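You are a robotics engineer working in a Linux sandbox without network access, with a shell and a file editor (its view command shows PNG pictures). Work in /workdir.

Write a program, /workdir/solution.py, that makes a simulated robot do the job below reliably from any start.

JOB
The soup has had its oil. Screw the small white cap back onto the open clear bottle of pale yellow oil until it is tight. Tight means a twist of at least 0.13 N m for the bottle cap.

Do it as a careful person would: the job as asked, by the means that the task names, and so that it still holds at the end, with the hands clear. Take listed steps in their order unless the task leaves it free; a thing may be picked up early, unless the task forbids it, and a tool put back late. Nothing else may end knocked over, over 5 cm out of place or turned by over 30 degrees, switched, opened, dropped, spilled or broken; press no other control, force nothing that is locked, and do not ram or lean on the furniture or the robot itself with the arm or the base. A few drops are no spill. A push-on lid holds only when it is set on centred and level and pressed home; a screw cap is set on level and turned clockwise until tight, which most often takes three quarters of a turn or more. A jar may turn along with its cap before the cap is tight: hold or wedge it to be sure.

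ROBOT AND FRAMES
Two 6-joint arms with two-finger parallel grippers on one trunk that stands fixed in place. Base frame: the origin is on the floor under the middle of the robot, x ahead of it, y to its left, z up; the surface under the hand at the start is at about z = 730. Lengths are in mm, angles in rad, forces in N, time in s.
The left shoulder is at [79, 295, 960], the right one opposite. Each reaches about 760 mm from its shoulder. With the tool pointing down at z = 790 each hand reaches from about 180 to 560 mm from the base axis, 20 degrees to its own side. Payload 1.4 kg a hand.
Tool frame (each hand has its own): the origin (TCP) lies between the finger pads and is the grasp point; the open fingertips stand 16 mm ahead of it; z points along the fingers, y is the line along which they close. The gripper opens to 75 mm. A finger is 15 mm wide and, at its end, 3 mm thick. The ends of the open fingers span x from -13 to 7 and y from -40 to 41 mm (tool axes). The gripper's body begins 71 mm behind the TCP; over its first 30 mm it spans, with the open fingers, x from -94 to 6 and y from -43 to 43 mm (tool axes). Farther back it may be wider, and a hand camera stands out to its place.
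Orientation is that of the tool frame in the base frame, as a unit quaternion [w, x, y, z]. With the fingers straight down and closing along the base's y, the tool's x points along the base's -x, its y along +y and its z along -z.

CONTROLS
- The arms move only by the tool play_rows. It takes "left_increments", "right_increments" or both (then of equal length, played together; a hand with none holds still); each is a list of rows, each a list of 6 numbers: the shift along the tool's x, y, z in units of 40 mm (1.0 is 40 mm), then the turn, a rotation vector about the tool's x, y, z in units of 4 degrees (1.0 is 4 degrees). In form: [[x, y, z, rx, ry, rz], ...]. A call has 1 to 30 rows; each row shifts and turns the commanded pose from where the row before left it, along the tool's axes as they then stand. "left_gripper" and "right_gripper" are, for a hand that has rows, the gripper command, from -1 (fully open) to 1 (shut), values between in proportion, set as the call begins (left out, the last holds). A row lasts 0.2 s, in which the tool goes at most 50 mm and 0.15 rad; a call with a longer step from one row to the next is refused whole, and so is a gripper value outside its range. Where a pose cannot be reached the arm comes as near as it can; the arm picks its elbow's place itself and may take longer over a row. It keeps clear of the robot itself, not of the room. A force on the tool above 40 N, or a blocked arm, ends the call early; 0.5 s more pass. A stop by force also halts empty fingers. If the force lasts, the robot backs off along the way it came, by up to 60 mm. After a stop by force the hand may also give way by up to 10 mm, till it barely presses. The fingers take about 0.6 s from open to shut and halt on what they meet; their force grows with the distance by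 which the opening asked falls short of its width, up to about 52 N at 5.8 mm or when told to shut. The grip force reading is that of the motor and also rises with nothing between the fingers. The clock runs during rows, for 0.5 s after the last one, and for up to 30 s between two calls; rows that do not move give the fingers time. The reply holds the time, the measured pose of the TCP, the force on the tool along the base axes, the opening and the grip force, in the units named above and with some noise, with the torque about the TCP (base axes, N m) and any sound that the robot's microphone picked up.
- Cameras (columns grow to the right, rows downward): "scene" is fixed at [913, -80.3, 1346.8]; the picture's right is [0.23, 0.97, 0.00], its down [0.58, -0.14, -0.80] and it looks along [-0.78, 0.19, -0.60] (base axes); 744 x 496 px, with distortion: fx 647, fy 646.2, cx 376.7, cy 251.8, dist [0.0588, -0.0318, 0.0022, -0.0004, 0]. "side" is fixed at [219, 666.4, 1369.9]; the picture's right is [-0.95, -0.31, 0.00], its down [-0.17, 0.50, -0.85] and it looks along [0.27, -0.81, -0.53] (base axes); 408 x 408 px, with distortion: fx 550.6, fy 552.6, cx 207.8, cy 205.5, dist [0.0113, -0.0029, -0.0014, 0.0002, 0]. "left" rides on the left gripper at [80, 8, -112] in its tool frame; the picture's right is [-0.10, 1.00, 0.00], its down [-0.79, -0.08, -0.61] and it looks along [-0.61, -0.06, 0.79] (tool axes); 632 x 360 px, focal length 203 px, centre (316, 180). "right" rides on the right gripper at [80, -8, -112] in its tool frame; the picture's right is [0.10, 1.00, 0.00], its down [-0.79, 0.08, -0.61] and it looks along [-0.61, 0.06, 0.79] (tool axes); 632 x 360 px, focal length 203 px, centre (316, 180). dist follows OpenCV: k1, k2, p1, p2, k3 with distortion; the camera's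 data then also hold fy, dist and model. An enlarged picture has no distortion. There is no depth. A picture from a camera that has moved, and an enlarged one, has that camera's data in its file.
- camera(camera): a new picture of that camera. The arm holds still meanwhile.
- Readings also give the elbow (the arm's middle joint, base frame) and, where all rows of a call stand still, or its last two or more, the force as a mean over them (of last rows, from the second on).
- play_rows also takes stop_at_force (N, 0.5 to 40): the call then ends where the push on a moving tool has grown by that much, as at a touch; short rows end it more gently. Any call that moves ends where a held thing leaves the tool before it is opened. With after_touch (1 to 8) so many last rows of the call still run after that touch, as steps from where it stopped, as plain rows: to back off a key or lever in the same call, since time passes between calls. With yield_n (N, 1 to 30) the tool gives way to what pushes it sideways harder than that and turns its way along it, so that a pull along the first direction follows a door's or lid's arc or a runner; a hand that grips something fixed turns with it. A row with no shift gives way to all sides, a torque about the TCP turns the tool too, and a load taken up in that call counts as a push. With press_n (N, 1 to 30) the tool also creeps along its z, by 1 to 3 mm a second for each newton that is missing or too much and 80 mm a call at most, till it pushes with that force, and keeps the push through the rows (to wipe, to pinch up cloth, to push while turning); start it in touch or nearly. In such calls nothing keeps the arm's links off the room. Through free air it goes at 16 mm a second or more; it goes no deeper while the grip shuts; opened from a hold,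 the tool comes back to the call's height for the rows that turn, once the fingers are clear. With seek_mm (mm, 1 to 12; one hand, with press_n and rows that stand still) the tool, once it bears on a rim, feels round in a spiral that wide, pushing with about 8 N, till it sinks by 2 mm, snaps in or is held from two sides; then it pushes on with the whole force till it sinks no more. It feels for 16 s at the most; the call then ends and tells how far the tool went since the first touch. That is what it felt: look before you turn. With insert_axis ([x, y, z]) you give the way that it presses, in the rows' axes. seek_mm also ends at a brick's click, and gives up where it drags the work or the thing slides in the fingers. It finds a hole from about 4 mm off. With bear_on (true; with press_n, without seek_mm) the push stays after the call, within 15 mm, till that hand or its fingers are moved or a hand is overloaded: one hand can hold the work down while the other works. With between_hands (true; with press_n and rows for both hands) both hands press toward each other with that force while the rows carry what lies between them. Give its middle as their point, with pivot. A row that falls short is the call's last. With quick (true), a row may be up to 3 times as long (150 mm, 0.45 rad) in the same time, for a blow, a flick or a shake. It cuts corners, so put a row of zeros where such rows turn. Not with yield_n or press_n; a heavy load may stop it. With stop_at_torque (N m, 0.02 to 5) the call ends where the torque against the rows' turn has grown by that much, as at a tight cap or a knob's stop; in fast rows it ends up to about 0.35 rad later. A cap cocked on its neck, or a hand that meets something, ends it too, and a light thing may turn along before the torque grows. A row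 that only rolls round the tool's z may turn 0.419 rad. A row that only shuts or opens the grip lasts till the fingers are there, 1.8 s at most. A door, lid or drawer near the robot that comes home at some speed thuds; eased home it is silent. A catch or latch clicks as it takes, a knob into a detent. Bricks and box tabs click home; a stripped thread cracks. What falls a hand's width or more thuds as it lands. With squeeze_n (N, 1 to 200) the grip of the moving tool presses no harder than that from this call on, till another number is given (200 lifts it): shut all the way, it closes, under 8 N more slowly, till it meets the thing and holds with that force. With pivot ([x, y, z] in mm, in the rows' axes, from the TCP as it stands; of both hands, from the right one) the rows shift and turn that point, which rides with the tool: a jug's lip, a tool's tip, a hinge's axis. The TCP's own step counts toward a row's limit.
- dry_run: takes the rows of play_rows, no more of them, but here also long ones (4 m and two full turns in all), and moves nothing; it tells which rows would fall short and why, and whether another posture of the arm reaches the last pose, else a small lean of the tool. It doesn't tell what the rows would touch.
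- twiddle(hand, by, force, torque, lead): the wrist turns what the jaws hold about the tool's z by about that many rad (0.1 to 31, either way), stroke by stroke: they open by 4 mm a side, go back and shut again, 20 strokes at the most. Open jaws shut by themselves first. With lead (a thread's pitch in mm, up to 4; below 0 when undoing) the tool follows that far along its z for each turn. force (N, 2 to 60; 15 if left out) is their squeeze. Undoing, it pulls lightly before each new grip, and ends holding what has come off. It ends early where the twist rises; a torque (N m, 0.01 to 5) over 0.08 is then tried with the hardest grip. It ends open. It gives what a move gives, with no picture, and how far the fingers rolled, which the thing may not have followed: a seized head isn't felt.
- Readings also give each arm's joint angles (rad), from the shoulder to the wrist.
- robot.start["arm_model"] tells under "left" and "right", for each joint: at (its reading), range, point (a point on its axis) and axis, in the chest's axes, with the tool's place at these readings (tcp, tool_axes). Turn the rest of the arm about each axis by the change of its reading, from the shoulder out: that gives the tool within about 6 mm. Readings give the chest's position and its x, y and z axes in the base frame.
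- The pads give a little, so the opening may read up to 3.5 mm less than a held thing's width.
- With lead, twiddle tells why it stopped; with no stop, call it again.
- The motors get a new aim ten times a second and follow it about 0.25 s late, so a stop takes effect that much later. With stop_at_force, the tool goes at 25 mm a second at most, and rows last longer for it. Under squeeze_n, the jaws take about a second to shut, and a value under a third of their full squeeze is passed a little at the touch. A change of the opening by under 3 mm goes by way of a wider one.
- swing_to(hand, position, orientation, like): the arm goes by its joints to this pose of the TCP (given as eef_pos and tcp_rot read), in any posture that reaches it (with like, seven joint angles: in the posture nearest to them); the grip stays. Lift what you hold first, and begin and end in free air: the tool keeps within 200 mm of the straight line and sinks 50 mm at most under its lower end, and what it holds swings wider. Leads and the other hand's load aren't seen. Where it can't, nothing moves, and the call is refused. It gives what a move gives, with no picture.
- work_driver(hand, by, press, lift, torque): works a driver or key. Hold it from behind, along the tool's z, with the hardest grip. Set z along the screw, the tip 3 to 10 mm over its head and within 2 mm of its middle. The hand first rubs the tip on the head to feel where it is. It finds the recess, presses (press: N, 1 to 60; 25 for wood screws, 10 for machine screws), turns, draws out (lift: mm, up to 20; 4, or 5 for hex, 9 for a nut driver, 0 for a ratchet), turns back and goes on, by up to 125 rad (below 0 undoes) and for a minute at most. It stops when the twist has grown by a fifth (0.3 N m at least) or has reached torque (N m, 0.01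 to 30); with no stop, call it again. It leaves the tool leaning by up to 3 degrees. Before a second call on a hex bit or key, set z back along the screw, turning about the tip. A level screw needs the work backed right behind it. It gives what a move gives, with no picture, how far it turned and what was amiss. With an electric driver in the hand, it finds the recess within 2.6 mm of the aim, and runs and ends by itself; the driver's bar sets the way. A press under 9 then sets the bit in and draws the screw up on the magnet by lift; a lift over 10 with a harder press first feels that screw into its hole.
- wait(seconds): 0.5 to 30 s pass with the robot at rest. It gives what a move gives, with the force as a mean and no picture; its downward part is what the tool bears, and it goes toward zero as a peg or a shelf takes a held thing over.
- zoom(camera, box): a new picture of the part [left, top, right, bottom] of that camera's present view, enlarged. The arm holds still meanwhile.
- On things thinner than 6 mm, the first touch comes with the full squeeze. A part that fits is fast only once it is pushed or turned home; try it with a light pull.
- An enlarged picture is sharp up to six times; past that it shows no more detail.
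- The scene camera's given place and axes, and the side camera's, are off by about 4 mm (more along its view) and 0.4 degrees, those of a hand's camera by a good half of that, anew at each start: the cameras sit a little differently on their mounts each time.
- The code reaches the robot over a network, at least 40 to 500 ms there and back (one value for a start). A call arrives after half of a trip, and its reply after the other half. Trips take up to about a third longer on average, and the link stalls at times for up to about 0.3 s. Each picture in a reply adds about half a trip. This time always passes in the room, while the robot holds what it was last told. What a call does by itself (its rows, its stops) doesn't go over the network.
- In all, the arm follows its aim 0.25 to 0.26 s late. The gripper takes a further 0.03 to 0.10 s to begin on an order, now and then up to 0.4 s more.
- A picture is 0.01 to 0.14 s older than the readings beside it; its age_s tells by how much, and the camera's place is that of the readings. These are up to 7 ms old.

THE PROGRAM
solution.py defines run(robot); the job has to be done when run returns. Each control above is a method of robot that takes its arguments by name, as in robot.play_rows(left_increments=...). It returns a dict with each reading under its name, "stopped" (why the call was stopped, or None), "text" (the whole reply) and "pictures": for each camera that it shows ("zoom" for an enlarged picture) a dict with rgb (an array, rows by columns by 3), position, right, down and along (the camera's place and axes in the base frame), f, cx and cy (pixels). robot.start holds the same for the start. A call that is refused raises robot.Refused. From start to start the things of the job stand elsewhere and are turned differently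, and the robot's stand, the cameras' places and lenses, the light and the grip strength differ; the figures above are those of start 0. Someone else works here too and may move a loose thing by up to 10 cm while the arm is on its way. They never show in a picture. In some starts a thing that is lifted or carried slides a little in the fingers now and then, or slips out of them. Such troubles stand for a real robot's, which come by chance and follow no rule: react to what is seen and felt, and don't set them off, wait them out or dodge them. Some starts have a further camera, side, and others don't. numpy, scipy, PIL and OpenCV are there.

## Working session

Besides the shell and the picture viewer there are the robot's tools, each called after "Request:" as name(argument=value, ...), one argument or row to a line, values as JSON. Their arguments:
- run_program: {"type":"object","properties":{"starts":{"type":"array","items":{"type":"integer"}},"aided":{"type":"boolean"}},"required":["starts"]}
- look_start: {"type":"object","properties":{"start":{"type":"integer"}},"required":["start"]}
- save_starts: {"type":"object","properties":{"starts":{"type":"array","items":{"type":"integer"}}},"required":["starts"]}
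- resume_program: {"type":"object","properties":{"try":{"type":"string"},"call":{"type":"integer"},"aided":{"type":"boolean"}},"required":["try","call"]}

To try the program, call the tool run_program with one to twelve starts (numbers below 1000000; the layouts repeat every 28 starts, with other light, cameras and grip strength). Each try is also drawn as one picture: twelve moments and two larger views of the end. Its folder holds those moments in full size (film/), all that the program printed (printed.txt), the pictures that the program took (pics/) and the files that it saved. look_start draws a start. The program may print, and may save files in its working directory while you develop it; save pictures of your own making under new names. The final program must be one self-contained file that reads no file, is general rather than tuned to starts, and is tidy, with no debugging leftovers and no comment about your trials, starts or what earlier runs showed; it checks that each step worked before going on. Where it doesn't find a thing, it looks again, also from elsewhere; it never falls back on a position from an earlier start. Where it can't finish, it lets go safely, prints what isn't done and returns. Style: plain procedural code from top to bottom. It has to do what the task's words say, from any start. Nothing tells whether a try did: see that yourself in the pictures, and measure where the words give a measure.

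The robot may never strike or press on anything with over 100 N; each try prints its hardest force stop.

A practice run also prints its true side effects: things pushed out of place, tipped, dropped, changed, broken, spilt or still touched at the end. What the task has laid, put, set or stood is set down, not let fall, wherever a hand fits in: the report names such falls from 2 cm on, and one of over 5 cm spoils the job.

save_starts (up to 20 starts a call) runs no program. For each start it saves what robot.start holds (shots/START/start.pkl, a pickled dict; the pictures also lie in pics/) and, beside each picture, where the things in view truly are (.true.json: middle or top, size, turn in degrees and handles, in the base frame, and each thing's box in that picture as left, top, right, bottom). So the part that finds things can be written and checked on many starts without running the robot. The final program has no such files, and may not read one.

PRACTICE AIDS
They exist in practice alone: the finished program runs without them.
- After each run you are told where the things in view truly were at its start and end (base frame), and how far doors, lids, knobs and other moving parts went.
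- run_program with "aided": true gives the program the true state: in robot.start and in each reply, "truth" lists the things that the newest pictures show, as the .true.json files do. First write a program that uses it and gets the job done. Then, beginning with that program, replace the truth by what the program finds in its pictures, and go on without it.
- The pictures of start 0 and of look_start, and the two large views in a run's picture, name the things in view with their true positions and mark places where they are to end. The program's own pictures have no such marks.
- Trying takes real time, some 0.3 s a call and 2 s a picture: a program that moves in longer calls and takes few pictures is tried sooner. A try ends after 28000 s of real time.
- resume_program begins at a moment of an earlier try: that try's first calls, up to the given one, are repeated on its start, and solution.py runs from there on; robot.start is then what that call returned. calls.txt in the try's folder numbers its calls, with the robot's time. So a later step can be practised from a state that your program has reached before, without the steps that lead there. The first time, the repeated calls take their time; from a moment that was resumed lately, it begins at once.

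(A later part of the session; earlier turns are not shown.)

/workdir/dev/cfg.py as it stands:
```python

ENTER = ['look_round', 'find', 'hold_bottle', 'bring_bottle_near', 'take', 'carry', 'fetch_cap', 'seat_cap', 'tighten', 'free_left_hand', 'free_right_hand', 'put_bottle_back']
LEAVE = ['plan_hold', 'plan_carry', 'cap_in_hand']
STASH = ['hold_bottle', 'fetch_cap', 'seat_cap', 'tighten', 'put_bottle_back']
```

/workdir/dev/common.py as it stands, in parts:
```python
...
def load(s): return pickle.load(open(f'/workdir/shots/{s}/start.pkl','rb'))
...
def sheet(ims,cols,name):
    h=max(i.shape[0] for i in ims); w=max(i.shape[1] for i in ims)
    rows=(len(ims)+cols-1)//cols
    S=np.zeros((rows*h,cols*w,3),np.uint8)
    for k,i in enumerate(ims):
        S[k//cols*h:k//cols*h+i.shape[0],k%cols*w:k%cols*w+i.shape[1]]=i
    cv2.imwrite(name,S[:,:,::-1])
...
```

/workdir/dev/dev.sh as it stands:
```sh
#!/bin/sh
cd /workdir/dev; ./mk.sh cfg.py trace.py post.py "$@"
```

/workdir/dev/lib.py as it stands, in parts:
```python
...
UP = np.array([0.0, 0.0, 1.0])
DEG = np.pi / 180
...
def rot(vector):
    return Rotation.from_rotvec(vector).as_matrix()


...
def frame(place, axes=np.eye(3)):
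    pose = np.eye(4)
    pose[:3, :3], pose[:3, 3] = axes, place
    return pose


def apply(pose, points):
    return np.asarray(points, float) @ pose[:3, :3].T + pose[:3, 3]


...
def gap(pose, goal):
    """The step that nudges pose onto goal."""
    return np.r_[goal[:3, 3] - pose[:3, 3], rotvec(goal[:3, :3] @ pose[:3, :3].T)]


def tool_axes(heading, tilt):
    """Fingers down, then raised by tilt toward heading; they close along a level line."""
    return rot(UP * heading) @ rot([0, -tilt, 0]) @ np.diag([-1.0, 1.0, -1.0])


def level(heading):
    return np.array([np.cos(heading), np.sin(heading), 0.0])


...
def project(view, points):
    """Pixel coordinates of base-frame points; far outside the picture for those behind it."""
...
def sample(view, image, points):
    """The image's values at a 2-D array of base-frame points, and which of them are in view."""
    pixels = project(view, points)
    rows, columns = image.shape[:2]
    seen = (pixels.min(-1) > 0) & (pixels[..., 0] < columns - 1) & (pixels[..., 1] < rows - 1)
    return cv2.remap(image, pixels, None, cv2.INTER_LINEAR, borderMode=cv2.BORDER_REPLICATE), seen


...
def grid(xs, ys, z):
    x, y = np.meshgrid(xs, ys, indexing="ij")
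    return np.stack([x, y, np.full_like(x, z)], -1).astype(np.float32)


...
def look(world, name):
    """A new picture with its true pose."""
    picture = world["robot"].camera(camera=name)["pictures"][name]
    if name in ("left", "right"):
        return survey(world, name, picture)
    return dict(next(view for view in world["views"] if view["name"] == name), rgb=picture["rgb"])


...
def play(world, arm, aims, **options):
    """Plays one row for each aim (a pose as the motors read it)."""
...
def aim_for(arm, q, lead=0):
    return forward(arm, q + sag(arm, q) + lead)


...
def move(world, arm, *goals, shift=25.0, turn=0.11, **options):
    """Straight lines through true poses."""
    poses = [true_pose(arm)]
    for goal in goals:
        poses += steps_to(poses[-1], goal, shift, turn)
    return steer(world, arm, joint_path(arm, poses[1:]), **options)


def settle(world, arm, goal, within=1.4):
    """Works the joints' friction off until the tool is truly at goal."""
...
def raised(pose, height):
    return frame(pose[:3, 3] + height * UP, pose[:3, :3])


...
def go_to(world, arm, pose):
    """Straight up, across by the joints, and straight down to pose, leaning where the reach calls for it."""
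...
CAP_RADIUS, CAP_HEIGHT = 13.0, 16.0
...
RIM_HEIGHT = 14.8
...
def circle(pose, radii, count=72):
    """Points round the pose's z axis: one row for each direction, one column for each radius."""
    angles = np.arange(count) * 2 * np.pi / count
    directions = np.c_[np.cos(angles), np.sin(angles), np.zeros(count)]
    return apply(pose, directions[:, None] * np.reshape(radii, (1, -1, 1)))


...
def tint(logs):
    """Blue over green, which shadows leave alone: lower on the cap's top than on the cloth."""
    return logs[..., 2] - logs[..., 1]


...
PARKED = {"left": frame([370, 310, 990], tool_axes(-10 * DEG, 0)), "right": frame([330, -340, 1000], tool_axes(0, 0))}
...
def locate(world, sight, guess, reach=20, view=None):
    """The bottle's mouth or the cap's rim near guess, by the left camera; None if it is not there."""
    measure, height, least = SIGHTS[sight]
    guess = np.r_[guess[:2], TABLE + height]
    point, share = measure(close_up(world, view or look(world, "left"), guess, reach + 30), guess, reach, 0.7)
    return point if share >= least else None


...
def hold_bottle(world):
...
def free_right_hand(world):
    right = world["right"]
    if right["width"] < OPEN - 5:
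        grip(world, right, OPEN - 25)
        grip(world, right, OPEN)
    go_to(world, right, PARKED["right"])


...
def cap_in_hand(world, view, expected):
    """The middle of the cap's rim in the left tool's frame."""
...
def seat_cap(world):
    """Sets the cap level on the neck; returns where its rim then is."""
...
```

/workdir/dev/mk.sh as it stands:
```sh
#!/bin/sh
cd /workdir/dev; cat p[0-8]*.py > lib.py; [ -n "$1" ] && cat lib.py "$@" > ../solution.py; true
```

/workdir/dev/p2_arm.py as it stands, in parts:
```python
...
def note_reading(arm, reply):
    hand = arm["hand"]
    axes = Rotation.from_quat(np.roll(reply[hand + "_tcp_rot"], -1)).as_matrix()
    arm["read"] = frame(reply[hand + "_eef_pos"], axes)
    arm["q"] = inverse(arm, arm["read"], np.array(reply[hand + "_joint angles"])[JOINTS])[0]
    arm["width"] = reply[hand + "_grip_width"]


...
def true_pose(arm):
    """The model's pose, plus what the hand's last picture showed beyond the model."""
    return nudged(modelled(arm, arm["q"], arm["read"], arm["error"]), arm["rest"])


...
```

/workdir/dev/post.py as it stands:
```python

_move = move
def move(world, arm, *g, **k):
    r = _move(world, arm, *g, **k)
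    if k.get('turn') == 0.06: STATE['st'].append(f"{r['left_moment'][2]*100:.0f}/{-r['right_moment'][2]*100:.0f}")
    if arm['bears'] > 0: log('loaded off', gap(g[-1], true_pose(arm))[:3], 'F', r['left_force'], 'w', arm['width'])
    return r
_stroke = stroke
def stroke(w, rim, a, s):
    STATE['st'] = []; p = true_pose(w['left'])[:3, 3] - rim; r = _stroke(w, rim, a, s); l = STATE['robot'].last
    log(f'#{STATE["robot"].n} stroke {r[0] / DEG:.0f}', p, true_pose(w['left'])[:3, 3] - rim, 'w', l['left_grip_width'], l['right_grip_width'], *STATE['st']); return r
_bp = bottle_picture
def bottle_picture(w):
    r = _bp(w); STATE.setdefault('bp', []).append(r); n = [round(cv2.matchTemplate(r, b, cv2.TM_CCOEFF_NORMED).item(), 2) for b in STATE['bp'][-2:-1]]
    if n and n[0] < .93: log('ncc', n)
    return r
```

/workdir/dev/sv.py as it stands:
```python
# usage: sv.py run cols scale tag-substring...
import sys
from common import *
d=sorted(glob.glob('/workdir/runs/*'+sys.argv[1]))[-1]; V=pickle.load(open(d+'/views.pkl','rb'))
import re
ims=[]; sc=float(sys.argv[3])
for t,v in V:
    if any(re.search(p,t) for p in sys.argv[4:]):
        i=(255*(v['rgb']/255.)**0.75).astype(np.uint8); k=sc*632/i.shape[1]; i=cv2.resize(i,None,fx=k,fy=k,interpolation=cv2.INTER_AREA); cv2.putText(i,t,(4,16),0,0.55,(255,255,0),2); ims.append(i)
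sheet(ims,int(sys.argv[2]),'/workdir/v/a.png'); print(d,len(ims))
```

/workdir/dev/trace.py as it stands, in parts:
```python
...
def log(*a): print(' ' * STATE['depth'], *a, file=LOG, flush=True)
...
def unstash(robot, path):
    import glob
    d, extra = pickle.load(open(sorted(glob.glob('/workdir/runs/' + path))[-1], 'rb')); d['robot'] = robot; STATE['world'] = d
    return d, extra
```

```bash
cd /workdir/dev; cat ../runs/025_start26/log.txt | cut -c1-200 | head -70; python3 sv.py 025_start26 2 0.8 '^53cap' '^65cap' '^1[0-9]cap'
```

```text
 #0 t=0 look_round  (scene side right left)
  #7 t=20 find  cap (scene side right left)
   #10 cap [588.   92.  744.8] -> [-0.2  0.5  0.7] share 0.86
  find -> [587.8  92.5 745.5]
  #10 t=27 find  mouth (scene side right left)
   #13 mouth [566. -32. 875.] -> [1.2 0.6 0. ] share 0.51
  find -> [567.2 -31.4 875. ]
 #13 t=35 hold_bottle 
  plan_hold  _ [567.2 -31.4 875. ] 10 -> None
  #13 t=35 bring_bottle_near  _
   plan_hold  _ [420.  60. 875.] 20 -> heading=50.0 stroke=[71.3  1.3]
   plan_carry  _ bottle [567.2 -31.4 875. ] [420.  60. 875.] -> (<h-33 t40> 36 20)
   #13 t=35 take  bottle [567.2 -31.4 875. ] <h-33 t40>
    #18 mouth [567.2 -31.4 875. ] -> [ 0.5 -1.2  0.3] share 0.74
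    grip left 10 -> 32.1
    grip left 45 -> 20.6
   take -> [567.7 -32.6 875.3]
   #22 t=69 carry  [418.4  57.4 857.7]<h-34 t40> 36
    loaded off [-0.4  0.9 -4.8] F [-3.8, 2.6, -4.8] w 20.6
    loaded off [-0.9  0.3 -1.8] F [5.1, -2.7, -1.1] w 20.6
    loaded off [-1.7  0.3 -2.9] F [0.1, 0.3, 0.1] w 20.6
  #32 mouth [420.  60. 875.] -> [-2.3  1.2 -1.1] share 1.00
  plan_hold  _ [417.7  61.2 873.9] 5 -> heading=50.0 stroke=[71.3  1.3]
  grip right 10 -> 51.1
  grip right 200 -> 38.0
  #48 mouth [417.7  61.2 875. ] -> [ 4.3 -1.6 -1.1] share 1.00
 #48 t=111 fetch_cap 
  plan_carry  _ cap [587.8  92.5 745.5] [500.  140.  745.5] -> (<h-21 t24> 14 20)
  #48 t=111 take  cap [587.8  92.5 745.5] <h-21 t24>
   #53 cap [587.8  92.5 744.8] -> [-11.1   3.3  -0.2] share 0.33
  #53 TROUBLE in take the cap is not where it was
 #53 t=126 free_left_hand 
 #57 t=134 find  cap (scene side)
  #60 cap [587.   92.  744.8] -> [-0.4  0.   0.7] share 0.75
 find -> [586.6  92.  745.5]
 #60 t=137 fetch_cap 
  plan_carry  _ cap [586.6  92.  745.5] [500.  140.  745.5] -> (<h-22 t24> 14 20)
  #60 t=137 take  cap [586.6  92.  745.5] <h-22 t24>
   #65 cap [586.6  92.  744.8] -> [-9.9  4.  -0. ] share 0.35
  #65 TROUBLE in take the cap is not where it was
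 #65 t=152 free_left_hand 
 #69 t=159 find  cap (scene side)
  #72 cap [587.   92.  744.8] -> [-2.2 -0.8  0.7] share 0.81
 find -> [584.8  91.2 745.5]
 #72 t=162 fetch_cap 
  plan_carry  _ cap [584.8  91.2 745.5] [500.  140.  745.5] -> (<h-22 t24> 14 20)
  #72 t=162 take  cap [584.8  91.2 745.5] <h-22 t24>
   #77 cap [584.8  91.2 744.8] -> [-8.4  4.7 -0.2] share 0.32
  #77 TROUBLE in take the cap is not where it was
 #77 t=177 free_left_hand 
 #81 t=185 find  cap (scene side)
  #84 cap [586.   92.  744.8] -> [0.2 0.1 0.6] share 0.75
 find -> [586.2  92.1 745.4]
 #84 t=188 fetch_cap 
  plan_carry  _ cap [586.2  92.1 745.4] [500.  140.  745.4] -> (<h-22 t24> 14 20)
  #84 t=188 take  cap [586.2  92.1 745.4] <h-22 t24>
   #89 cap [586.2  92.1 744.8] -> [-9.8  4.  -0.2] share 0.36
  #89 TROUBLE in take the cap is not where it was
            ~^^^^^^^^^
  File "solution.py", line 1121, in fetch_cap
    shift_thing(world, CAP, cap, place, tilted, lift)
    ~~~~~~~~~~~^^^^^^^^^^^^^^^^^^^^^^^^^^^^^^^^^^^^^^
  File "solution.py", line 1024, in shift_thing
    top = take(world, thing, top, axes)
  File "solution.py", line 1297, in g
    try: r = f(*a, **k)
             ~^^^^^^^^^
  File "solution.py", line 988, in take
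    raise Trouble(f"the {thing['name']} is not where it was")
<run_path>.Trouble: the cap is not where it was
/workdir/runs/025_start26 3
```

View /workdir/v/a.png

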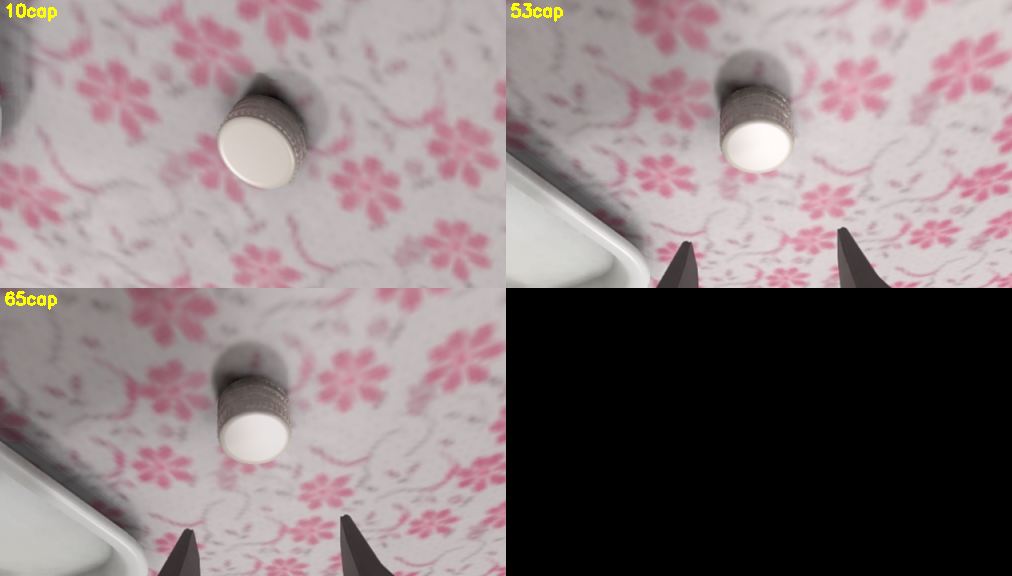

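```bash
cd /workdir/dev; python3 -c "
from common import *
ims=[cv2.imread(f'/workdir/runs/025_start17/pics/{n}_scene.png')[:,:,::-1] for n in ('022','029')]
ims=[cv2.resize(i[100:400,250:650],None,fx=1.5,fy=1.5) for i in ims]
sheet(ims,2,'/workdir/v/b.png')"
```

```text
(no output)
```

View /workdir/v/b.png

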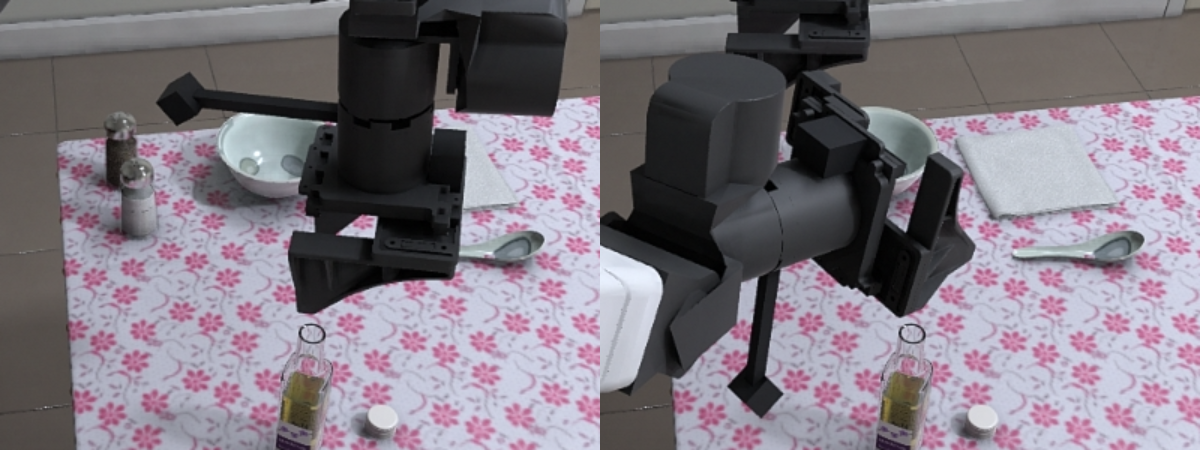

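```bash
cd /workdir/dev; cat > t11.py <<'E'
from common import *
import lib
d,_=pickle.load(open('/workdir/runs/025_start17/hold_bottle.pkl','rb'))
v=d['views'][0]
out=[]
for n in ('022','029'):
    rgb=cv2.imread(f'/workdir/runs/025_start17/pics/{n}_scene.png')[:,:,::-1].copy()
    across, down = np.meshgrid(np.arange(-16, 16.0), np.arange(70, 140.0))
    points = d["mouth"] + across[..., None] * v["pose"][:3, 0] - down[..., None] * lib.UP
    p=lib.sample(v,rgb,points)[0]
    out.append(np.log(p.astype(np.float32)+15))
    print(lib.project(v,points[[0,-1],[0,-1]]))
print(cv2.matchTemplate(out[0],out[1],cv2.TM_CCOEFF_NORMED))
sheet([cv2.resize((np.exp(o)-15).astype(np.uint8),None,fx=5,fy=5) for o in out],2,'/workdir/v/a.png')
E
python3 t11.py; grep -n "" ../runs/025_start17/calls.txt | sed -n 16,30p | cut -c1-150
```

```text
[[437.34277 359.59378]
 [458.86487 394.21857]]
[[437.34277 359.59378]
 [458.86487 394.21857]]
[[0.9991805]]
16:16 62.6 s zoom
17:17 63.1 s camera
18:18 65.3 s play_rows
19:19 68.7 s play_rows
20:20 68.8 s camera
21:21 73.8 s play_rows
22:22 74.0 s camera
23:23 75.6 s play_rows
24:24 75.8 s camera
25:25 77.8 s play_rows
26:26 82.7 s play_rows
27:27 83.6 s play_rows
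28:28 87.5 s play_rows
29:29 87.7 s camera
30:30 95.6 s play_rows
```

View /workdir/v/a.png

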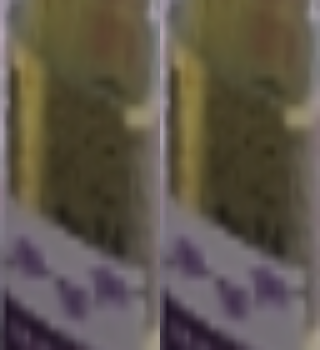

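```bash
cd /workdir/dev; python3 -c "
from common import *
ims=[cv2.imread(f'/workdir/runs/025_start17/pics/{n}_scene.png')[:,:,::-1] for n in ('031',)]
ims=[cv2.resize(i[150:450,250:650],None,fx=1.5,fy=1.5) for i in ims]
sheet(ims,1,'/workdir/v/b.png')"
```

```text
(no output)
```

View /workdir/v/b.png

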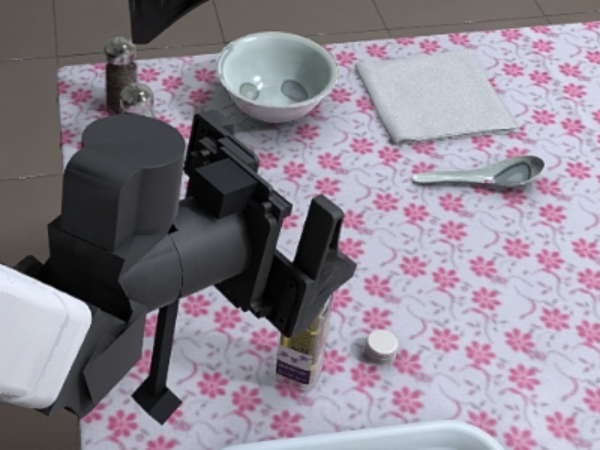

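```bash
cd /workdir/dev; cat > capset.py <<'E'
from common import *
import lib
def capset():
    out=[]
    for d in sorted(glob.glob('/workdir/runs/*/views.pkl')):
        try: V=pickle.load(open(d,'rb'))
        except Exception: continue
        for t,v in V:
            if t.endswith('cap') and 'guess' in v: out.append((d.split('/')[-2][:3]+'_'+d.split('start')[-1].split('/')[0]+':'+t[:-3],v))
    return out
def flat(v,c,r=22,cell=0.3):
    o=np.arange(-r,r,cell); return lib.sample(v,v['rgb'].astype(np.float32),lib.grid(c[0]+o,c[1]+o,c[2]))[0]
if __name__=='__main__':
    S=capset(); print(len(S))
    for t,v in S: print(t,np.round(v['guess']),np.round(v['found']-v['guess'],1),round(v['share'],2), round(np.linalg.norm(v['pose'][:3,3]-v['guess'])))
E
python3 capset.py
```

```text
38
022_27:10 [588.  89. 745.] [-2.   1.7  0.6] 0.82 382
023_0:10 [535.  89. 745.] [-0.5  0.7  0.7] 0.99 357
023_0:38 [534.  90. 745.] [-0.6  0.5  0.6] 0.83 182
023_0:42 [532.  91. 746.] [1.6 0.3 0.4] 0.79 138
023_0:48 [328.  45. 929.] [-0.4 -1.   0.1] 0.67 137
023_26:10 [588.  92. 745.] [-0.   0.5  0.4] 0.69 383
023_27:10 [588.  89. 745.] [-2.   1.6  0.6] 0.86 382
023_27:37 [586.  91. 745.] [-1.9 -0.1  0.6] 0.85 175
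023_27:52 [500. 140. 745.] [3.2 0.4 0.2] 0.83 183
023_27:58 [503. 141. 745.] [ 6.9 -1.1 -1.9] 0.69 144
023_27:62 [399.  77. 928.] [-1.4 -4.9 -0.7] 0.81 150
023_27:70 [382.  90. 894.] [-0.1 -0.4  0.6] 0.81 147
025_10:10 [587.  88. 745.] [1.2 1.1 0.8] 0.88 384
025_10:53 [588.  89. 745.] [-1.  -0.2  0.6] 0.86 177
025_10:64 [589.  91. 745.] [-2.3 -0.9  0.6] 0.96 383
025_10:69 [587.  90. 745.] [1.6 1.4 0.7] 0.83 174
025_10:86 [500. 140. 745.] [ 2.8 -0.1  0.5] 0.9 182
025_10:95 [502. 140. 746.] [ 4.9  0.5 -2.3] 0.54 140
025_10:100 [384.  81. 928.] [ 0.3 -1.5  0.3] 0.58 144
025_10:178 [384.  83. 878.] [-2.4 -3.6 -0.4] 0.57 161
025_17:10 [546. 141. 745.] [-1.6 -0.   0.5] 0.92 355
025_17:36 [544. 140. 745.] [-0.9  0.5  0.3] 0.93 356
025_17:62 [544. 139. 745.] [-0.7  0.7  0.1] 0.92 353
025_17:88 [543. 139. 745.] [-1.2  0.4 -0.2] 0.96 355
025_26:10 [588.  92. 745.] [-0.2  0.5  0.7] 0.86 383
025_26:53 [588.  93. 745.] [-11.1   3.3  -0.2] 0.33 174
025_26:60 [587.  92. 745.] [-0.4  0.   0.7] 0.75 382
025_26:65 [587.  92. 745.] [-9.9  4.  -0. ] 0.35 175
025_26:72 [587.  92. 745.] [-2.2 -0.8  0.7] 0.81 382
025_26:77 [585.  91. 745.] [-8.4  4.7 -0.2] 0.32 175
025_26:84 [586.  92. 745.] [0.2 0.1 0.6] 0.75 380
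025_26:89 [586.  92. 745.] [-9.8  4.  -0.2] 0.36 176
025_27:10 [588.  89. 745.] [-2.1  1.8  0.8] 0.89 382
025_27:37 [586.  91. 745.] [-1.9 -0.1  1.3] 0.83 176
025_27:51 [500. 140. 745.] [ 4.3 -0.5  0.6] 0.93 183
025_27:60 [504. 139. 745.] [0.7 1.3 0.1] 0.71 140
025_27:65 [400.  76. 931.] [ 0.4  0.3 -0.3] 0.62 140
025_27:77 [396.  78. 926.] [-0.4 -0.7  0.9] 0.65 141
```

```bash
cd /workdir/dev; cat > t12.py <<'E'
from capset import *
S=dict(capset())
keys=['023_0:38','023_0:42','023_0:48','025_10:53','025_10:95','025_10:100','025_10:178','025_26:53','025_26:65','025_26:60','025_27:60','025_17:10']
rows=[[],[],[]]
for k in keys:
    v=S[k]; c=v['found'] if v['share']>.5 else v['guess']
    f=flat(v,c,24,0.45); L=np.log(f+15)
    a=f.astype(np.uint8).copy(); cv2.circle(a,(53,53),int(12.9/.45),(0,255,0),1) if 0 else 0
    t=lib.tint(L); t=np.clip((t-np.median(t))*1200+128,0,255).astype(np.uint8)
    r=L[...,0]-L[...,1]; r=np.clip((r-np.median(r))*1200+128,0,255).astype(np.uint8)
    rows[0].append(a); rows[1].append(np.dstack([t]*3)); rows[2].append(np.dstack([r]*3))
sheet(sum(rows,[]),len(keys),'/workdir/v/a.png')
E
python3 t12.py
```

```text
(no output)
```

View /workdir/v/a.png

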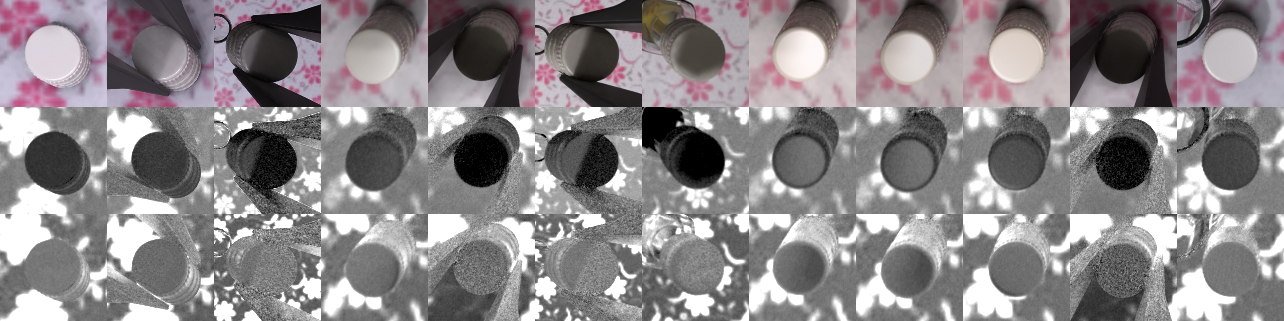

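```bash
cd /workdir/dev; grep -h '!!' ../runs/02[2-5]*/log.txt | cut -c1-420 | sed 's/^ *//' | head -20; grep -l swing_to e*.py; sed -n '/seat_cap/,$p' ../runs/025_start27/log.txt | cut -c1-220
```

```text
#36 !! stops so far: 1, the hardest at 40 N stopped in row 3 (left hand): the force on the tool passed its limit at 40 N (the readings are from after the stop); the commanded pose is now the measured one
#51 !! the left tool went since the first touch: [-0.8, -1.0, -9.9] stopped in row 3 (left hand): it sank and bears again, or is held from two sides; the commanded pose is now the measured one
#104 !! left hand out of reach, approached as far as the arm can: row 1 (row 1: the arm can't take that pose from this posture; short by 0.0 mm and 0.07 rad)
#66 !! the left tool went since the first touch: [-0.2, -1.4, -0.4]
#106 !! the left tool went since the first touch: [0.6, 2.9, -9.7] stopped in row 3 (left hand): it sank and bears again, or is held from two sides; the commanded pose is now the measured one
#71 !! the left tool went since the first touch: [-0.6, -0.5, 0.8]
#72 !! stopped in row 2 (left hand): the force on the tool changed by as much as was asked; the commanded pose now lies on the row's line, as far along as the tool got
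#88 !! the left tool went since the first touch: [0.4, -1.8, -10.5] stopped in row 3 (left hand): it sank and bears again, or is held from two sides; the commanded pose is now the measured one
 #58 t=139 seat_cap 
  #60 cap [504.1 139.4 745.4] -> [0.7 1.3 0.1] share 0.71
  cap_in_hand  left [ 1.2 -0.   3.5] -> [1.  1.5 3.3]
  #65 cap [399.8  75.5 931.2] -> [ 0.4  0.3 -0.3] share 0.62
  cap_in_hand  left [1.  1.5 3.3] -> [0.7 1.2 3.6]
  #66 mouth [399.4  75.2 875. ] -> [-0.5 -0.1 -1. ] share 1.00
  #71 !! the left tool went since the first touch: [-0.6, -0.5, 0.8]
  #72 !! stopped in row 2 (left hand): the force on the tool changed by as much as was asked; the commanded pose now lies on the row's line, as far along as the tool got
  #77 cap [395.8  78.3 925.8] -> [-0.4 -0.7  0.9] share 0.65
  cap_in_hand  left [0.7 1.2 3.6] -> [1.4 1.4 2.7]
  #78 mouth [398.9  75.  875. ] -> [ 0.2 -0.4 -1.2] share 1.00
  settle left [ 1.  -0.9  1.7]
  #88 !! the left tool went since the first touch: [0.4, -1.8, -10.5] stopped in row 3 (left hand): it sank and bears again, or is held from two sides; the commanded pose is now the measured one
 seat_cap -> [397.4  75.3 877.6]
 #88 t=211 tighten  [397.4  75.3 877.6]
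  #94 stroke 70 [1.6 1.1 2.7] [ 1.2 -1.7  1.2] w 24.9 35.6 6/-2 7/1 5/6 9/9 6/1
  #102 stroke 70 [1.9 1.9 0.8] [ 1.  -2.  -0.9] w 24.7 35.6 9/-1 10/2 4/-1 9/-2 12/-3
  #112 stroke 70 [1.5 0.3 3. ] [-0.3 -2.   1.9] w 24.9 35.6 11/-2 4/3 6/1 6/4 3/-0
  #128 stroke 66 [1.9 1.9 2.8] [ 2.2 -2.   1.5] w 24.5 35.6 5/-1 7/7 8/-1 8/-4 9/4 19/10 21/13 27/17 26/14 29/17 27/20 43/30
 tighten -> 4.82
 #131 t=278 free_right_hand 
 end 136 289.3 real 792
```

```bash
cd /workdir/dev; cat > e12.py <<'E'

def job(robot):
    world, _ = unstash(robot, '025_start27/seat_cap.pkl')
    arm, axes = world["left"], tool_axes(world["stroke"][0], 0)
    rim = apply(np.linalg.inv(true_pose(arm)), world["cap"]) * [1, 0, 1]
    rim = cap_in_hand(world, look(world, "left"), rim)
    trials = [(0, 0, 5, 8), (0, 0, 10, 8), (2.5, 0, 10, 8), (-2.5, 0, 10, 8), (0, 2.5, 10, 8), (0, -2.5, 10, 8), (2.5, 0, 7, 3), (-2.5, 0, 7, 3), (0, 2.5, 7, 3), (0, -2.5, 7, 3)]
    for dx, dy, seek, press in trials:
        go_to(world, arm, frame(world["mouth"] + 56 * UP - axes @ rim, axes))
        view = look(world, "left")
        rim = cap_in_hand(world, view, rim)
        mouth = locate(world, "mouth", world["mouth"], 8, view)
        if mouth is not None: world["mouth"] = mouth
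        over = frame(world["mouth"] + (CAP_HEIGHT + 4) * UP - axes @ rim + [dx, dy, 0], axes)
        move(world, arm, over, shift=8)
        settle(world, arm, over)
        p0 = apply(true_pose(arm), rim) - world["mouth"]; t0 = robot.t
        r = play(world, arm, [aim_for(arm, arm["q"])] * 3, press_n=press, seek_mm=seek)
        log('TRIAL', dx, dy, seek, press, p0, '->', apply(true_pose(arm), rim) - world["mouth"], 'F', r['left_force'], f'{robot.t - t0:.1f}s', bool(r['stopped']))
        if not r['stopped']:
            arm['aim'] = arm['read']
            move(world, arm, raised(true_pose(arm), 25))
            b = arm['read']; t0 = robot.t
            q = np.roll(Rotation.from_matrix(b[:3, :3]).as_quat(), 1)
            r = robot.swing_to(hand='left', position=list(b[:3, 3]), orientation=list(q), like=robot.last['left_joint angles'])
            note_reading(arm, r); arm['aim'] = b
            log('swing', gap(b, arm['read']), f'{robot.t - t0:.1f}s')
        else:
            move(world, arm, raised(true_pose(arm), 20), shift=6)
E
./dev.sh e12.py
```

```text
(no output)
```

Request:
resume_program(
  try="025_start27",
  call=58,
)

```text
start 27: the program ran to its end; ended at 469 s after 128 calls; force stops 0; side effects: almond oil is still touched; almond oil/cap is still touched; picture: runs/026_start27/film.png
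truly, at the start (base frame, mm): almond oil bottle middle [404.0, 75.0, 802.0], turned -129.0 degrees; green pepper piece middle [489.0, -152.0, 824.0], turned 90.0 degrees; cabbage piece middle [505.0, -124.0, 825.0], turned 90.0 degrees; salt shaker middle [410.0, 370.0, 774.0], turned 100.0 degrees; tomato piece middle [484.0, -195.0, 821.0], turned 90.0 degrees; onion piece middle [521.0, -105.0, 823.0], turned 90.0 degrees; marrow piece middle [500.0, -173.0, 823.0], turned 90.0 degrees; cabbage piece middle [518.0, -150.0, 825.0], turned 90.0 degrees; onion piece middle [528.0, -130.0, 823.0], turned 90.0 degrees; bottle cap middle [452.0, -306.0, 867.0], turned 87.0 degrees; marrow piece middle [498.0, -231.0, 824.0], turned 90.0 degrees; marrow piece middle [536.0, -160.0, 825.0], turned 90.0 degrees; marrow piece middle [558.0, -92.0, 825.0], turned 90.0 degrees; tomato piece middle [528.0, -193.0, 820.0], turned 90.0 degrees; pumpkin piece middle [556.0, -112.0, 822.0], turned 90.0 degrees; tomato piece middle [551.0, -140.0, 822.0], turned 90.0 degrees
truly, at the end (base frame, mm): almond oil bottle middle [402.0, 77.0, 802.0], turned -125.0 degrees; bottle cap middle [401.0, 69.0, 893.0], turned -177.0 degrees; onion piece middle [521.0, -105.0, 823.0], turned 90.0 degrees; cabbage piece middle [505.0, -124.0, 825.0], turned 90.0 degrees; marrow piece middle [558.0, -92.0, 825.0], turned 90.0 degrees; onion piece middle [528.0, -130.0, 823.0], turned 90.0 degrees; green pepper piece middle [489.0, -152.0, 824.0], turned 90.0 degrees; pumpkin piece middle [556.0, -112.0, 822.0], turned 90.0 degrees; cabbage piece middle [518.0, -150.0, 825.0], turned 90.0 degrees; tomato piece middle [551.0, -140.0, 822.0], turned 90.0 degrees; marrow piece middle [500.0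, -173.0, 823.0], turned 90.0 degrees; marrow piece middle [536.0, -160.0, 825.0], turned 90.0 degrees; marrow piece middle [598.0, -121.0, 824.0], turned 90.0 degrees; tomato piece middle [484.0, -195.0, 821.0], turned 90.0 degrees; glass serving bowl middle [543.0, -172.0, 786.0], turned 90.0 degrees; marrow piece middle [593.0, -140.0, 823.0], turned 90.0 degrees
```

```bash
cd /workdir/dev; grep -E 'TRIAL|swing|!!|cap_in_hand|Trace|Error|end|mouth' ../runs/026_start27/log.txt | cut -c1-170 | sed 's/stopped in row.*//'
```

```text
 cap_in_hand  left [ 1.2 -0.   3.5] -> [2.1 1.7 4.3]
 cap_in_hand  left [2.1 1.7 4.3] -> [2.  1.1 4.6]
 #8 mouth [399.4  75.2 875. ] -> [-0.3 -0.1 -1. ] share 0.96
 #14 !! the left tool went since the first touch: [-2.0, 0.4, -10.2] 
 TRIAL 0 0 5 8 [-0.4  0.7 19.2] -> [-0.7  0.4  6. ] F [1.5, -0.7, 0.8] 14.4s True
 cap_in_hand  left [2.  1.1 4.6] -> [2.1 1.3 4. ]
 #21 mouth [399.1  75.1 875. ] -> [-0.4  0.5 -0.9] share 0.94
 #26 !! the left tool went since the first touch: [-0.9, 0.0, 0.4]
 TRIAL 0 0 10 8 [ 0.5 -0.6 20. ] -> [ 1.4  1.2 14.8] F [1.0, -2.7, 9.3] 18.0s False
 swing [-0.1 -1.   0.5  0.   0.   0. ] 0.9s
 cap_in_hand  left [2.1 1.3 4. ] -> [2.1 1.4 4.2]
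 #34 mouth [398.7  75.6 875. ] -> [ 0.  -0.5 -1.2] share 1.00
 #38 !! the left tool went since the first touch: [-1.1, 0.0, 0.3]
 TRIAL 2.5 0 10 8 [ 3.2 -0.4 19.5] -> [ 2.9  2.2 14.8] F [2.1, -2.5, 8.2] 17.9s False
 swing [ 0.4 -0.4  0.6 -0.   0.  -0. ] 0.8s
 cap_in_hand  left [2.1 1.4 4.2] -> [2.1 1.4 4.1]
 #46 mouth [398.8  75.  875. ] -> [ 0.3 -0.4 -1.1] share 0.92
 #56 !! the left tool went since the first touch: [-1.0, -0.1, 0.4]
 TRIAL -2.5 0 10 8 [-1.6  0.6 20.5] -> [-0.9  1.2 15.1] F [-0.1, -0.8, 9.2] 17.9s False
 swing [ 0.5 -0.9  0.3  0.  -0.  -0. ] 0.9s
 cap_in_hand  left [2.1 1.4 4.1] -> [2.1 1.4 4.2]
 #64 mouth [399.   74.6 875. ] -> [ 0.1 -0.5 -1.3] share 0.99
 #68 !! the left tool went since the first touch: [-1.6, 0.3, -0.2]
 TRIAL 0 2.5 10 8 [-0.2  2.8 19.7] -> [-0.8  4.1 14.6] F [0.6, -1.8, 8.7] 18.3s False
 swing [-0.1 -0.3  0.1  0.  -0.  -0. ] 0.9s
 cap_in_hand  left [2.1 1.4 4.2] -> [1.7 1.5 4.6]
 #76 mouth [399.2  74.1 875. ] -> [ 0.8 -0.4 -1.2] share 1.00
 #78 !! the left tool went since the first touch: [-1.2, 0.0, 0.6]
 TRIAL 0 -2.5 10 8 [ 0.2 -2.6 19.3] -> [ 1.2 -0.2 13.4] F [2.3, -1.7, 9.3] 18.0s False
 swing [ 0.   0.   0.2  0.  -0.  -0. ] 0.9s
 cap_in_hand  left [1.7 1.5 4.6] -> [2.2 1.4 4.1]
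 #86 mouth [400.   73.7 875. ] -> [-0.6  0.1 -1.4] share 0.92
 #88 !! the left tool went since the first touch: [-0.6, -1.8, -0.1]
 TRIAL 2.5 0 7 3 [ 1.8  0.5 19.5] -> [ 1.4 -5.2 14.9] F [3.1, 0.7, 6.1] 17.9s False
 swing [ 0.3  0.1 -0.3  0.   0.   0. ] 0.9s
 cap_in_hand  left [2.2 1.4 4.1] -> [2.1 1.3 4.1]
 #96 mouth [399.4  73.8 875. ] -> [ 0.4 -0.9 -1.3] share 0.96
 #100 !! the left tool went since the first touch: [-1.3, 0.1, -0.6]
 TRIAL -2.5 0 7 3 [-2.5 -0.2 19.2] -> [-3.7 -3.   4. ] F [6.2, 0.5, 5.6] 18.5s False
 swing [ 1.1  0.7  0.3 -0.  -0.   0. ] 0.9s
 cap_in_hand  left [2.1 1.3 4.1] -> [1.3 1.5 4.8]
 #108 mouth [399.8  72.9 875. ] -> [-2.9  2.1 -1.3] share 0.94
 #114 !! the left tool went since the first touch: [0.3, -2.3, 0.2]
 TRIAL 0 2.5 7 3 [ 0.6  2.3 19.8] -> [ 1.7 -3.2 12.4] F [4.3, 1.4, 8.5] 18.0s False
 swing [ 0.4  1.1 -0.5  0.   0.   0. ] 0.9s
 cap_in_hand  left [1.3 1.5 4.8] -> [0.9 1.1 5.1]
 #122 mouth [396.9  75.1 875. ] -> [ 0.3 -0.5 -1.3] share 0.93
 #126 !! the left tool went since the first touch: [1.5, -0.9, -0.2]
 TRIAL 0 -2.5 7 3 [ 0.6 -2.1 19.7] -> [ 3.1 -6.  10.4] F [3.7, 2.5, 8.0] 18.0s False
 swing [-0.3  0.3 -0.3  0.   0.  -0. ] 0.9s
 end 128 468.6 real 1569
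```

```bash
cd /workdir/dev; cat > e13.py <<'E'

def job(robot):
    world, _ = unstash(robot, '025_start27/seat_cap.pkl')
    arm, H = world["left"], world["stroke"][0]
    axes = tool_axes(H, 0)
    rim = apply(np.linalg.inv(true_pose(arm)), world["cap"]) * [1, 0, 1]
    rim = cap_in_hand(world, look(world, "left"), rim)
    def hover():
        nonlocal rim
        go_to(world, arm, frame(world["mouth"] + 56 * UP - axes @ rim, axes))
        view = look(world, "left")
        rim = cap_in_hand(world, view, rim)
        mouth = locate(world, "mouth", world["mouth"], 8, view)
        if mouth is not None: world["mouth"] = mouth
    def at(ahead, side, up, tilt=0):
        ax = tool_axes(H, tilt * DEG)
        return frame(world["mouth"] + ahead * level(H) + side * level(H + np.pi / 2) + up * UP - ax @ (rim + [0, 0, RIM_HEIGHT]), ax)
    def now():
        return rot(-H * UP) @ (apply(true_pose(arm), rim + [0, 0, RIM_HEIGHT]) - world["mouth"])
    hover()
    for dx, dy in [(0, 0), (0, 0), (1.2, 0), (-1.2, 0), (0, 1.2), (0, -1.2)]:
        move(world, arm, at(dx, dy, 3), shift=8); settle(world, arm, at(dx, dy, 3), 0.8); a = now()
        move(world, arm, at(dx, dy, -2), shift=2); b = now()
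        move(world, arm, at(dx, dy, -7), shift=2); c = now()
        log('PECK', dx, dy, a, b, c, robot.last['left_force'], f'{robot.t:.0f}')
        move(world, arm, raised(true_pose(arm), 4 - c[2]), shift=4)
    for k, (dx, dy) in enumerate([(0, 0), (2, 0), (-2, 0), (0, 2), (0, -2), (2, 2), (-2, -2)]):
        if k % 4 == 0: hover()
        T = 12
        move(world, arm, at(dx - 4, dy, 7, T), shift=8); settle(world, arm, at(dx - 4, dy, 7, T), 1.2); a = now()
        move(world, arm, at(dx - 4, dy, -3, T), shift=2.5); b = now()
        move(world, arm, at(dx + 3, dy, -6, T), shift=1.5); c = now()
        move(world, arm, at(dx + 1, dy, -9, 0), turn=0.04); d = now()
        move(world, arm, at(dx, dy, -13, 0), shift=2); e = now()
        log('TILT', dx, dy, a, b, c, d, e, robot.last['left_force'], f'{robot.t:.0f}')
        move(world, arm, raised(true_pose(arm), 8 - e[2]), shift=5)
    hover()
E
./dev.sh e13.py
```

```text
(no output)
```

Request:
resume_program(
  try="025_start27",
  call=58,
)

```text
start 27: the program ran to its end; ended at 240 s after 76 calls; force stops 0; side effects: almond oil is still touched; almond oil/cap is still touched; picture: runs/027_start27/film.png
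truly, at the start (base frame, mm): almond oil bottle middle [404.0, 75.0, 802.0], turned -129.0 degrees; green pepper piece middle [489.0, -152.0, 824.0], turned 90.0 degrees; cabbage piece middle [505.0, -124.0, 825.0], turned 90.0 degrees; salt shaker middle [410.0, 370.0, 774.0], turned 100.0 degrees; tomato piece middle [484.0, -195.0, 821.0], turned 90.0 degrees; onion piece middle [521.0, -105.0, 823.0], turned 90.0 degrees; marrow piece middle [500.0, -173.0, 823.0], turned 90.0 degrees; cabbage piece middle [518.0, -150.0, 825.0], turned 90.0 degrees; onion piece middle [528.0, -130.0, 823.0], turned 90.0 degrees; bottle cap middle [452.0, -306.0, 867.0], turned 87.0 degrees; marrow piece middle [498.0, -231.0, 824.0], turned 90.0 degrees; marrow piece middle [536.0, -160.0, 825.0], turned 90.0 degrees; marrow piece middle [558.0, -92.0, 825.0], turned 90.0 degrees; tomato piece middle [528.0, -193.0, 820.0], turned 90.0 degrees; pumpkin piece middle [556.0, -112.0, 822.0], turned 90.0 degrees; tomato piece middle [551.0, -140.0, 822.0], turned 90.0 degrees
truly, at the end (base frame, mm): almond oil bottle middle [403.0, 76.0, 802.0], turned -126.0 degrees; bottle cap middle [402.0, 67.0, 883.0], turned -178.0 degrees; onion piece middle [521.0, -105.0, 823.0], turned 90.0 degrees; cabbage piece middle [505.0, -124.0, 825.0], turned 90.0 degrees; marrow piece middle [558.0, -92.0, 825.0], turned 90.0 degrees; onion piece middle [528.0, -130.0, 823.0], turned 90.0 degrees; green pepper piece middle [489.0, -152.0, 824.0], turned 90.0 degrees; pumpkin piece middle [556.0, -112.0, 822.0], turned 90.0 degrees; cabbage piece middle [518.0, -150.0, 825.0], turned 90.0 degrees; tomato piece middle [551.0, -140.0, 822.0], turned 90.0 degrees; marrow piece middle [500.0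, -173.0, 823.0], turned 90.0 degrees; marrow piece middle [536.0, -160.0, 825.0], turned 90.0 degrees; marrow piece middle [598.0, -121.0, 824.0], turned 90.0 degrees; tomato piece middle [484.0, -195.0, 821.0], turned 90.0 degrees; glass serving bowl middle [543.0, -172.0, 786.0], turned 90.0 degrees; marrow piece middle [593.0, -140.0, 823.0], turned 90.0 degrees
CRASH  Trouble(f"the {arm['hand']} hand was stopped on its way: {reply['stopped']}")
<run_path>.Trouble: the left hand was stopped on its way: out of reach
```

```bash
cd /workdir/dev; d=$(ls -d ../runs/* | tail -1); grep -E 'PECK|TILT|!!|cap_in_hand|Trace|Error|end|mouth' $d/log.txt | cut -c1-190 | sed 's/stopped in row.*//'
```

```text
 cap_in_hand  left [ 1.2 -0.   3.5] -> [0.4 0.3 5.1]
 cap_in_hand  left [0.4 0.3 5.1] -> [1.7 1.1 5.7]
 #8 mouth [399.4  75.2 875. ] -> [-0.3 -0.3 -0.8] share 0.82
 PECK 0 0 [-0.2 -0.3  3.1] [-0.8 -1.1  0.7] [-0.6 -1.  -0.2] [2.0, -0.7, 6.7] 163
 PECK 0 0 [-0.6  1.5  1.6] [-0.2 -0.9  0.6] [-0.4  0.3 -9.5] [-1.0, 0.9, 0.9] 175
 PECK 1.2 0 [1.1 0.6 2.7] [ 0.6 -1.2  0.5] [ 0.4 -1.2 -0.3] [2.3, -1.3, 6.4] 182
 PECK -1.2 0 [-1.8 -0.4  2.8] [-1.3 -0.4  0.1] [-2.1 -0.7 -0.4] [3.2, -1.0, 7.5] 187
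 PECK 0 1.2 [-0.1  0.7  3.3] [-1.1  0.2  1. ] [ 0.2  0.7 -9.7] [-1.6, -0.2, 1.7] 192
 PECK 0 -1.2 [-0.6 -1.1  3.1] [ 0.1 -2.6  0.8] [-1.4 -1.9 -0.2] [1.4, -0.6, 6.5] 198
 cap_in_hand  left [1.7 1.1 5.7] -> [1.3 1.4 6.5]
 #52 mouth [399.1  74.9 875. ] -> [ 0.1  0.1 -0.7] share 0.90
 TILT 0 0 [-4.2  0.3  7.1] [-4.9  0.2 -2.1] [-2.1 -0.1 -2. ] [-2.  -0.  -1.3] [-2.1 -0.  -2.5] [-2.7, 2.0, 7.1] 219
 TILT 2 0 [-2.6 -0.8  7.7] [-3.4  0.1 -2.3] [ 0.2  0.  -2.8] [  1.5   0.6 -10.5] [  1.4   0.5 -10.8] [3.4, -3.1, 2.2] 230
 #76 !! left hand out of reach, approached as far as the arm can: row 5 (row 5: the arm would meet the other arm; short by 4.0 mm and 0.0 rad)
 end 76 239.5 real 399
```

```bash
cd /workdir/dev; grep -hE 'grip right|stroke [0-9]' ../runs/023_start0/log.txt ../runs/025_start10/log.txt | cut -c1-120; grep -h plan_hold ../runs/023_start0/log.txt ../runs/025_start10/log.txt; cat > e14.py <<'E'

def job(robot):
    world, _ = unstash(robot, '025_start27/seat_cap.pkl')
    arm, H = world["left"], world["stroke"][0]
    axes = tool_axes(H, 0)
    rim = apply(np.linalg.inv(true_pose(arm)), world["cap"]) * [1, 0, 1]
    rim = cap_in_hand(world, look(world, "left"), rim)
    def hover():
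        nonlocal rim
        go_to(world, arm, frame(world["mouth"] + 56 * UP - axes @ rim, axes))
        view = look(world, "left")
        rim = cap_in_hand(world, view, rim)
        mouth = locate(world, "mouth", world["mouth"], 8, view)
        if mouth is not None: world["mouth"] = mouth
    def now():
        return rot(-H * UP) @ (apply(true_pose(arm), rim + [0, 0, RIM_HEIGHT]) - world["mouth"])
    for trial in range(6):
        hover(); drift = np.zeros(3)
        for k in range(10):
            target = world["mouth"] + 0.65 * np.sqrt(k) * level(2.4 * k + trial)
            pose = frame(target - drift + RIM_HEIGHT * UP - axes @ rim, axes)
            if k == 0:
                move(world, arm, raised(pose, 8), shift=8); settle(world, arm, raised(pose, 8), 1.2)
                move(world, arm, raised(pose, -7), shift=2.5)
            else:
                move(world, arm, raised(pose, 5), raised(pose, -7), shift=2.5)
            reached = apply(true_pose(arm), rim + [0, 0, RIM_HEIGHT])
            log('PECK', trial, k, rot(-H * UP) @ (target - world["mouth"]), now(), robot.last['left_force'], f'{robot.t:.0f}')
            if reached[2] - world["mouth"][2] < -3:
                move(world, arm, raised(pose, -18), shift=2.5); log('  PECK home', now(), robot.last['left_force'])
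                break
            drift += 0.7 * (reached - target) * [1, 1, 0]
        move(world, arm, raised(true_pose(arm), 16), shift=5)
    go_to(world, arm, PARKED['left'])
    right = world['right']; m = world['mouth']
    move(world, right, frame(m) @ frame(0, rot(38 * DEG * UP)) @ frame(-m) @ true_pose(right), turn=0.05, free=False)
    free_right_hand(world)
E
./dev.sh e14.py
```

```text
  grip right 10 -> 42.2
  grip right 200 -> 42.0
  grip right 10 -> 48.3
  grip right 200 -> 37.6
  #112 stroke 65 [ 2.2 -0.3  6. ] [-0.7 -2.8  5.7] w 24.9 37.5 7/-0 5/1 9/-1 7/2 7/-0
  #121 stroke 65 [1.1 1.7 1.4] [ 2.6 -1.5  1. ] w 24.3 37.5 5/-2 8/9 7/-4 9/-3 11/2
  #130 stroke 65 [1.3 3.7 2.5] [ 3.7 -1.7  1.9] w 24.5 37.5 10/2 7/2 10/1 12/-2 9/1
  #144 stroke 65 [1.  2.2 2. ] [ 3.1 -1.1  1.2] w 24.4 37.5 0/-5 12/-2 8/3 10/-0 10/-2 11/-0 9/-2 10/3 10/2
  #159 stroke 65 [1.  1.7 2.1] [ 2.3 -1.7  1.5] w 24.6 37.5 9/4 12/-1 6/1 7/-1 6/-0 8/-8 10/3 20/6 20/10
  #166 stroke 11 [0.8 2.8 2.5] [1.3 2.3 1.7] w 24.3 37.5 27/12 31/16
  plan_hold  _ [323.2  46.5 874.7] 10 -> heading=75.0 stroke=[71.1 26.1]
  plan_hold  _ [322.7  46.3 874.3] 5 -> heading=75.0 stroke=[71. 26.]
  plan_hold  _ [ 349.5 -100.3  874.9] 10 -> None
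   plan_hold  _ [380.   40.  874.9] 20 -> None
   plan_hold  _ [400.   40.  874.9] 20 -> None
   plan_hold  _ [380.   60.  874.9] 20 -> None
   plan_hold  _ [400.   60.  874.9] 20 -> None
   plan_hold  _ [420.   60.  874.9] 20 -> None
   plan_hold  _ [380.   80.  874.9] 20 -> heading=59.99999999999999 stroke=[80.5 10.5]
  plan_hold  _ [377.6  80.5 874.1] 5 -> heading=65.0 stroke=[80.4 15.4]
```

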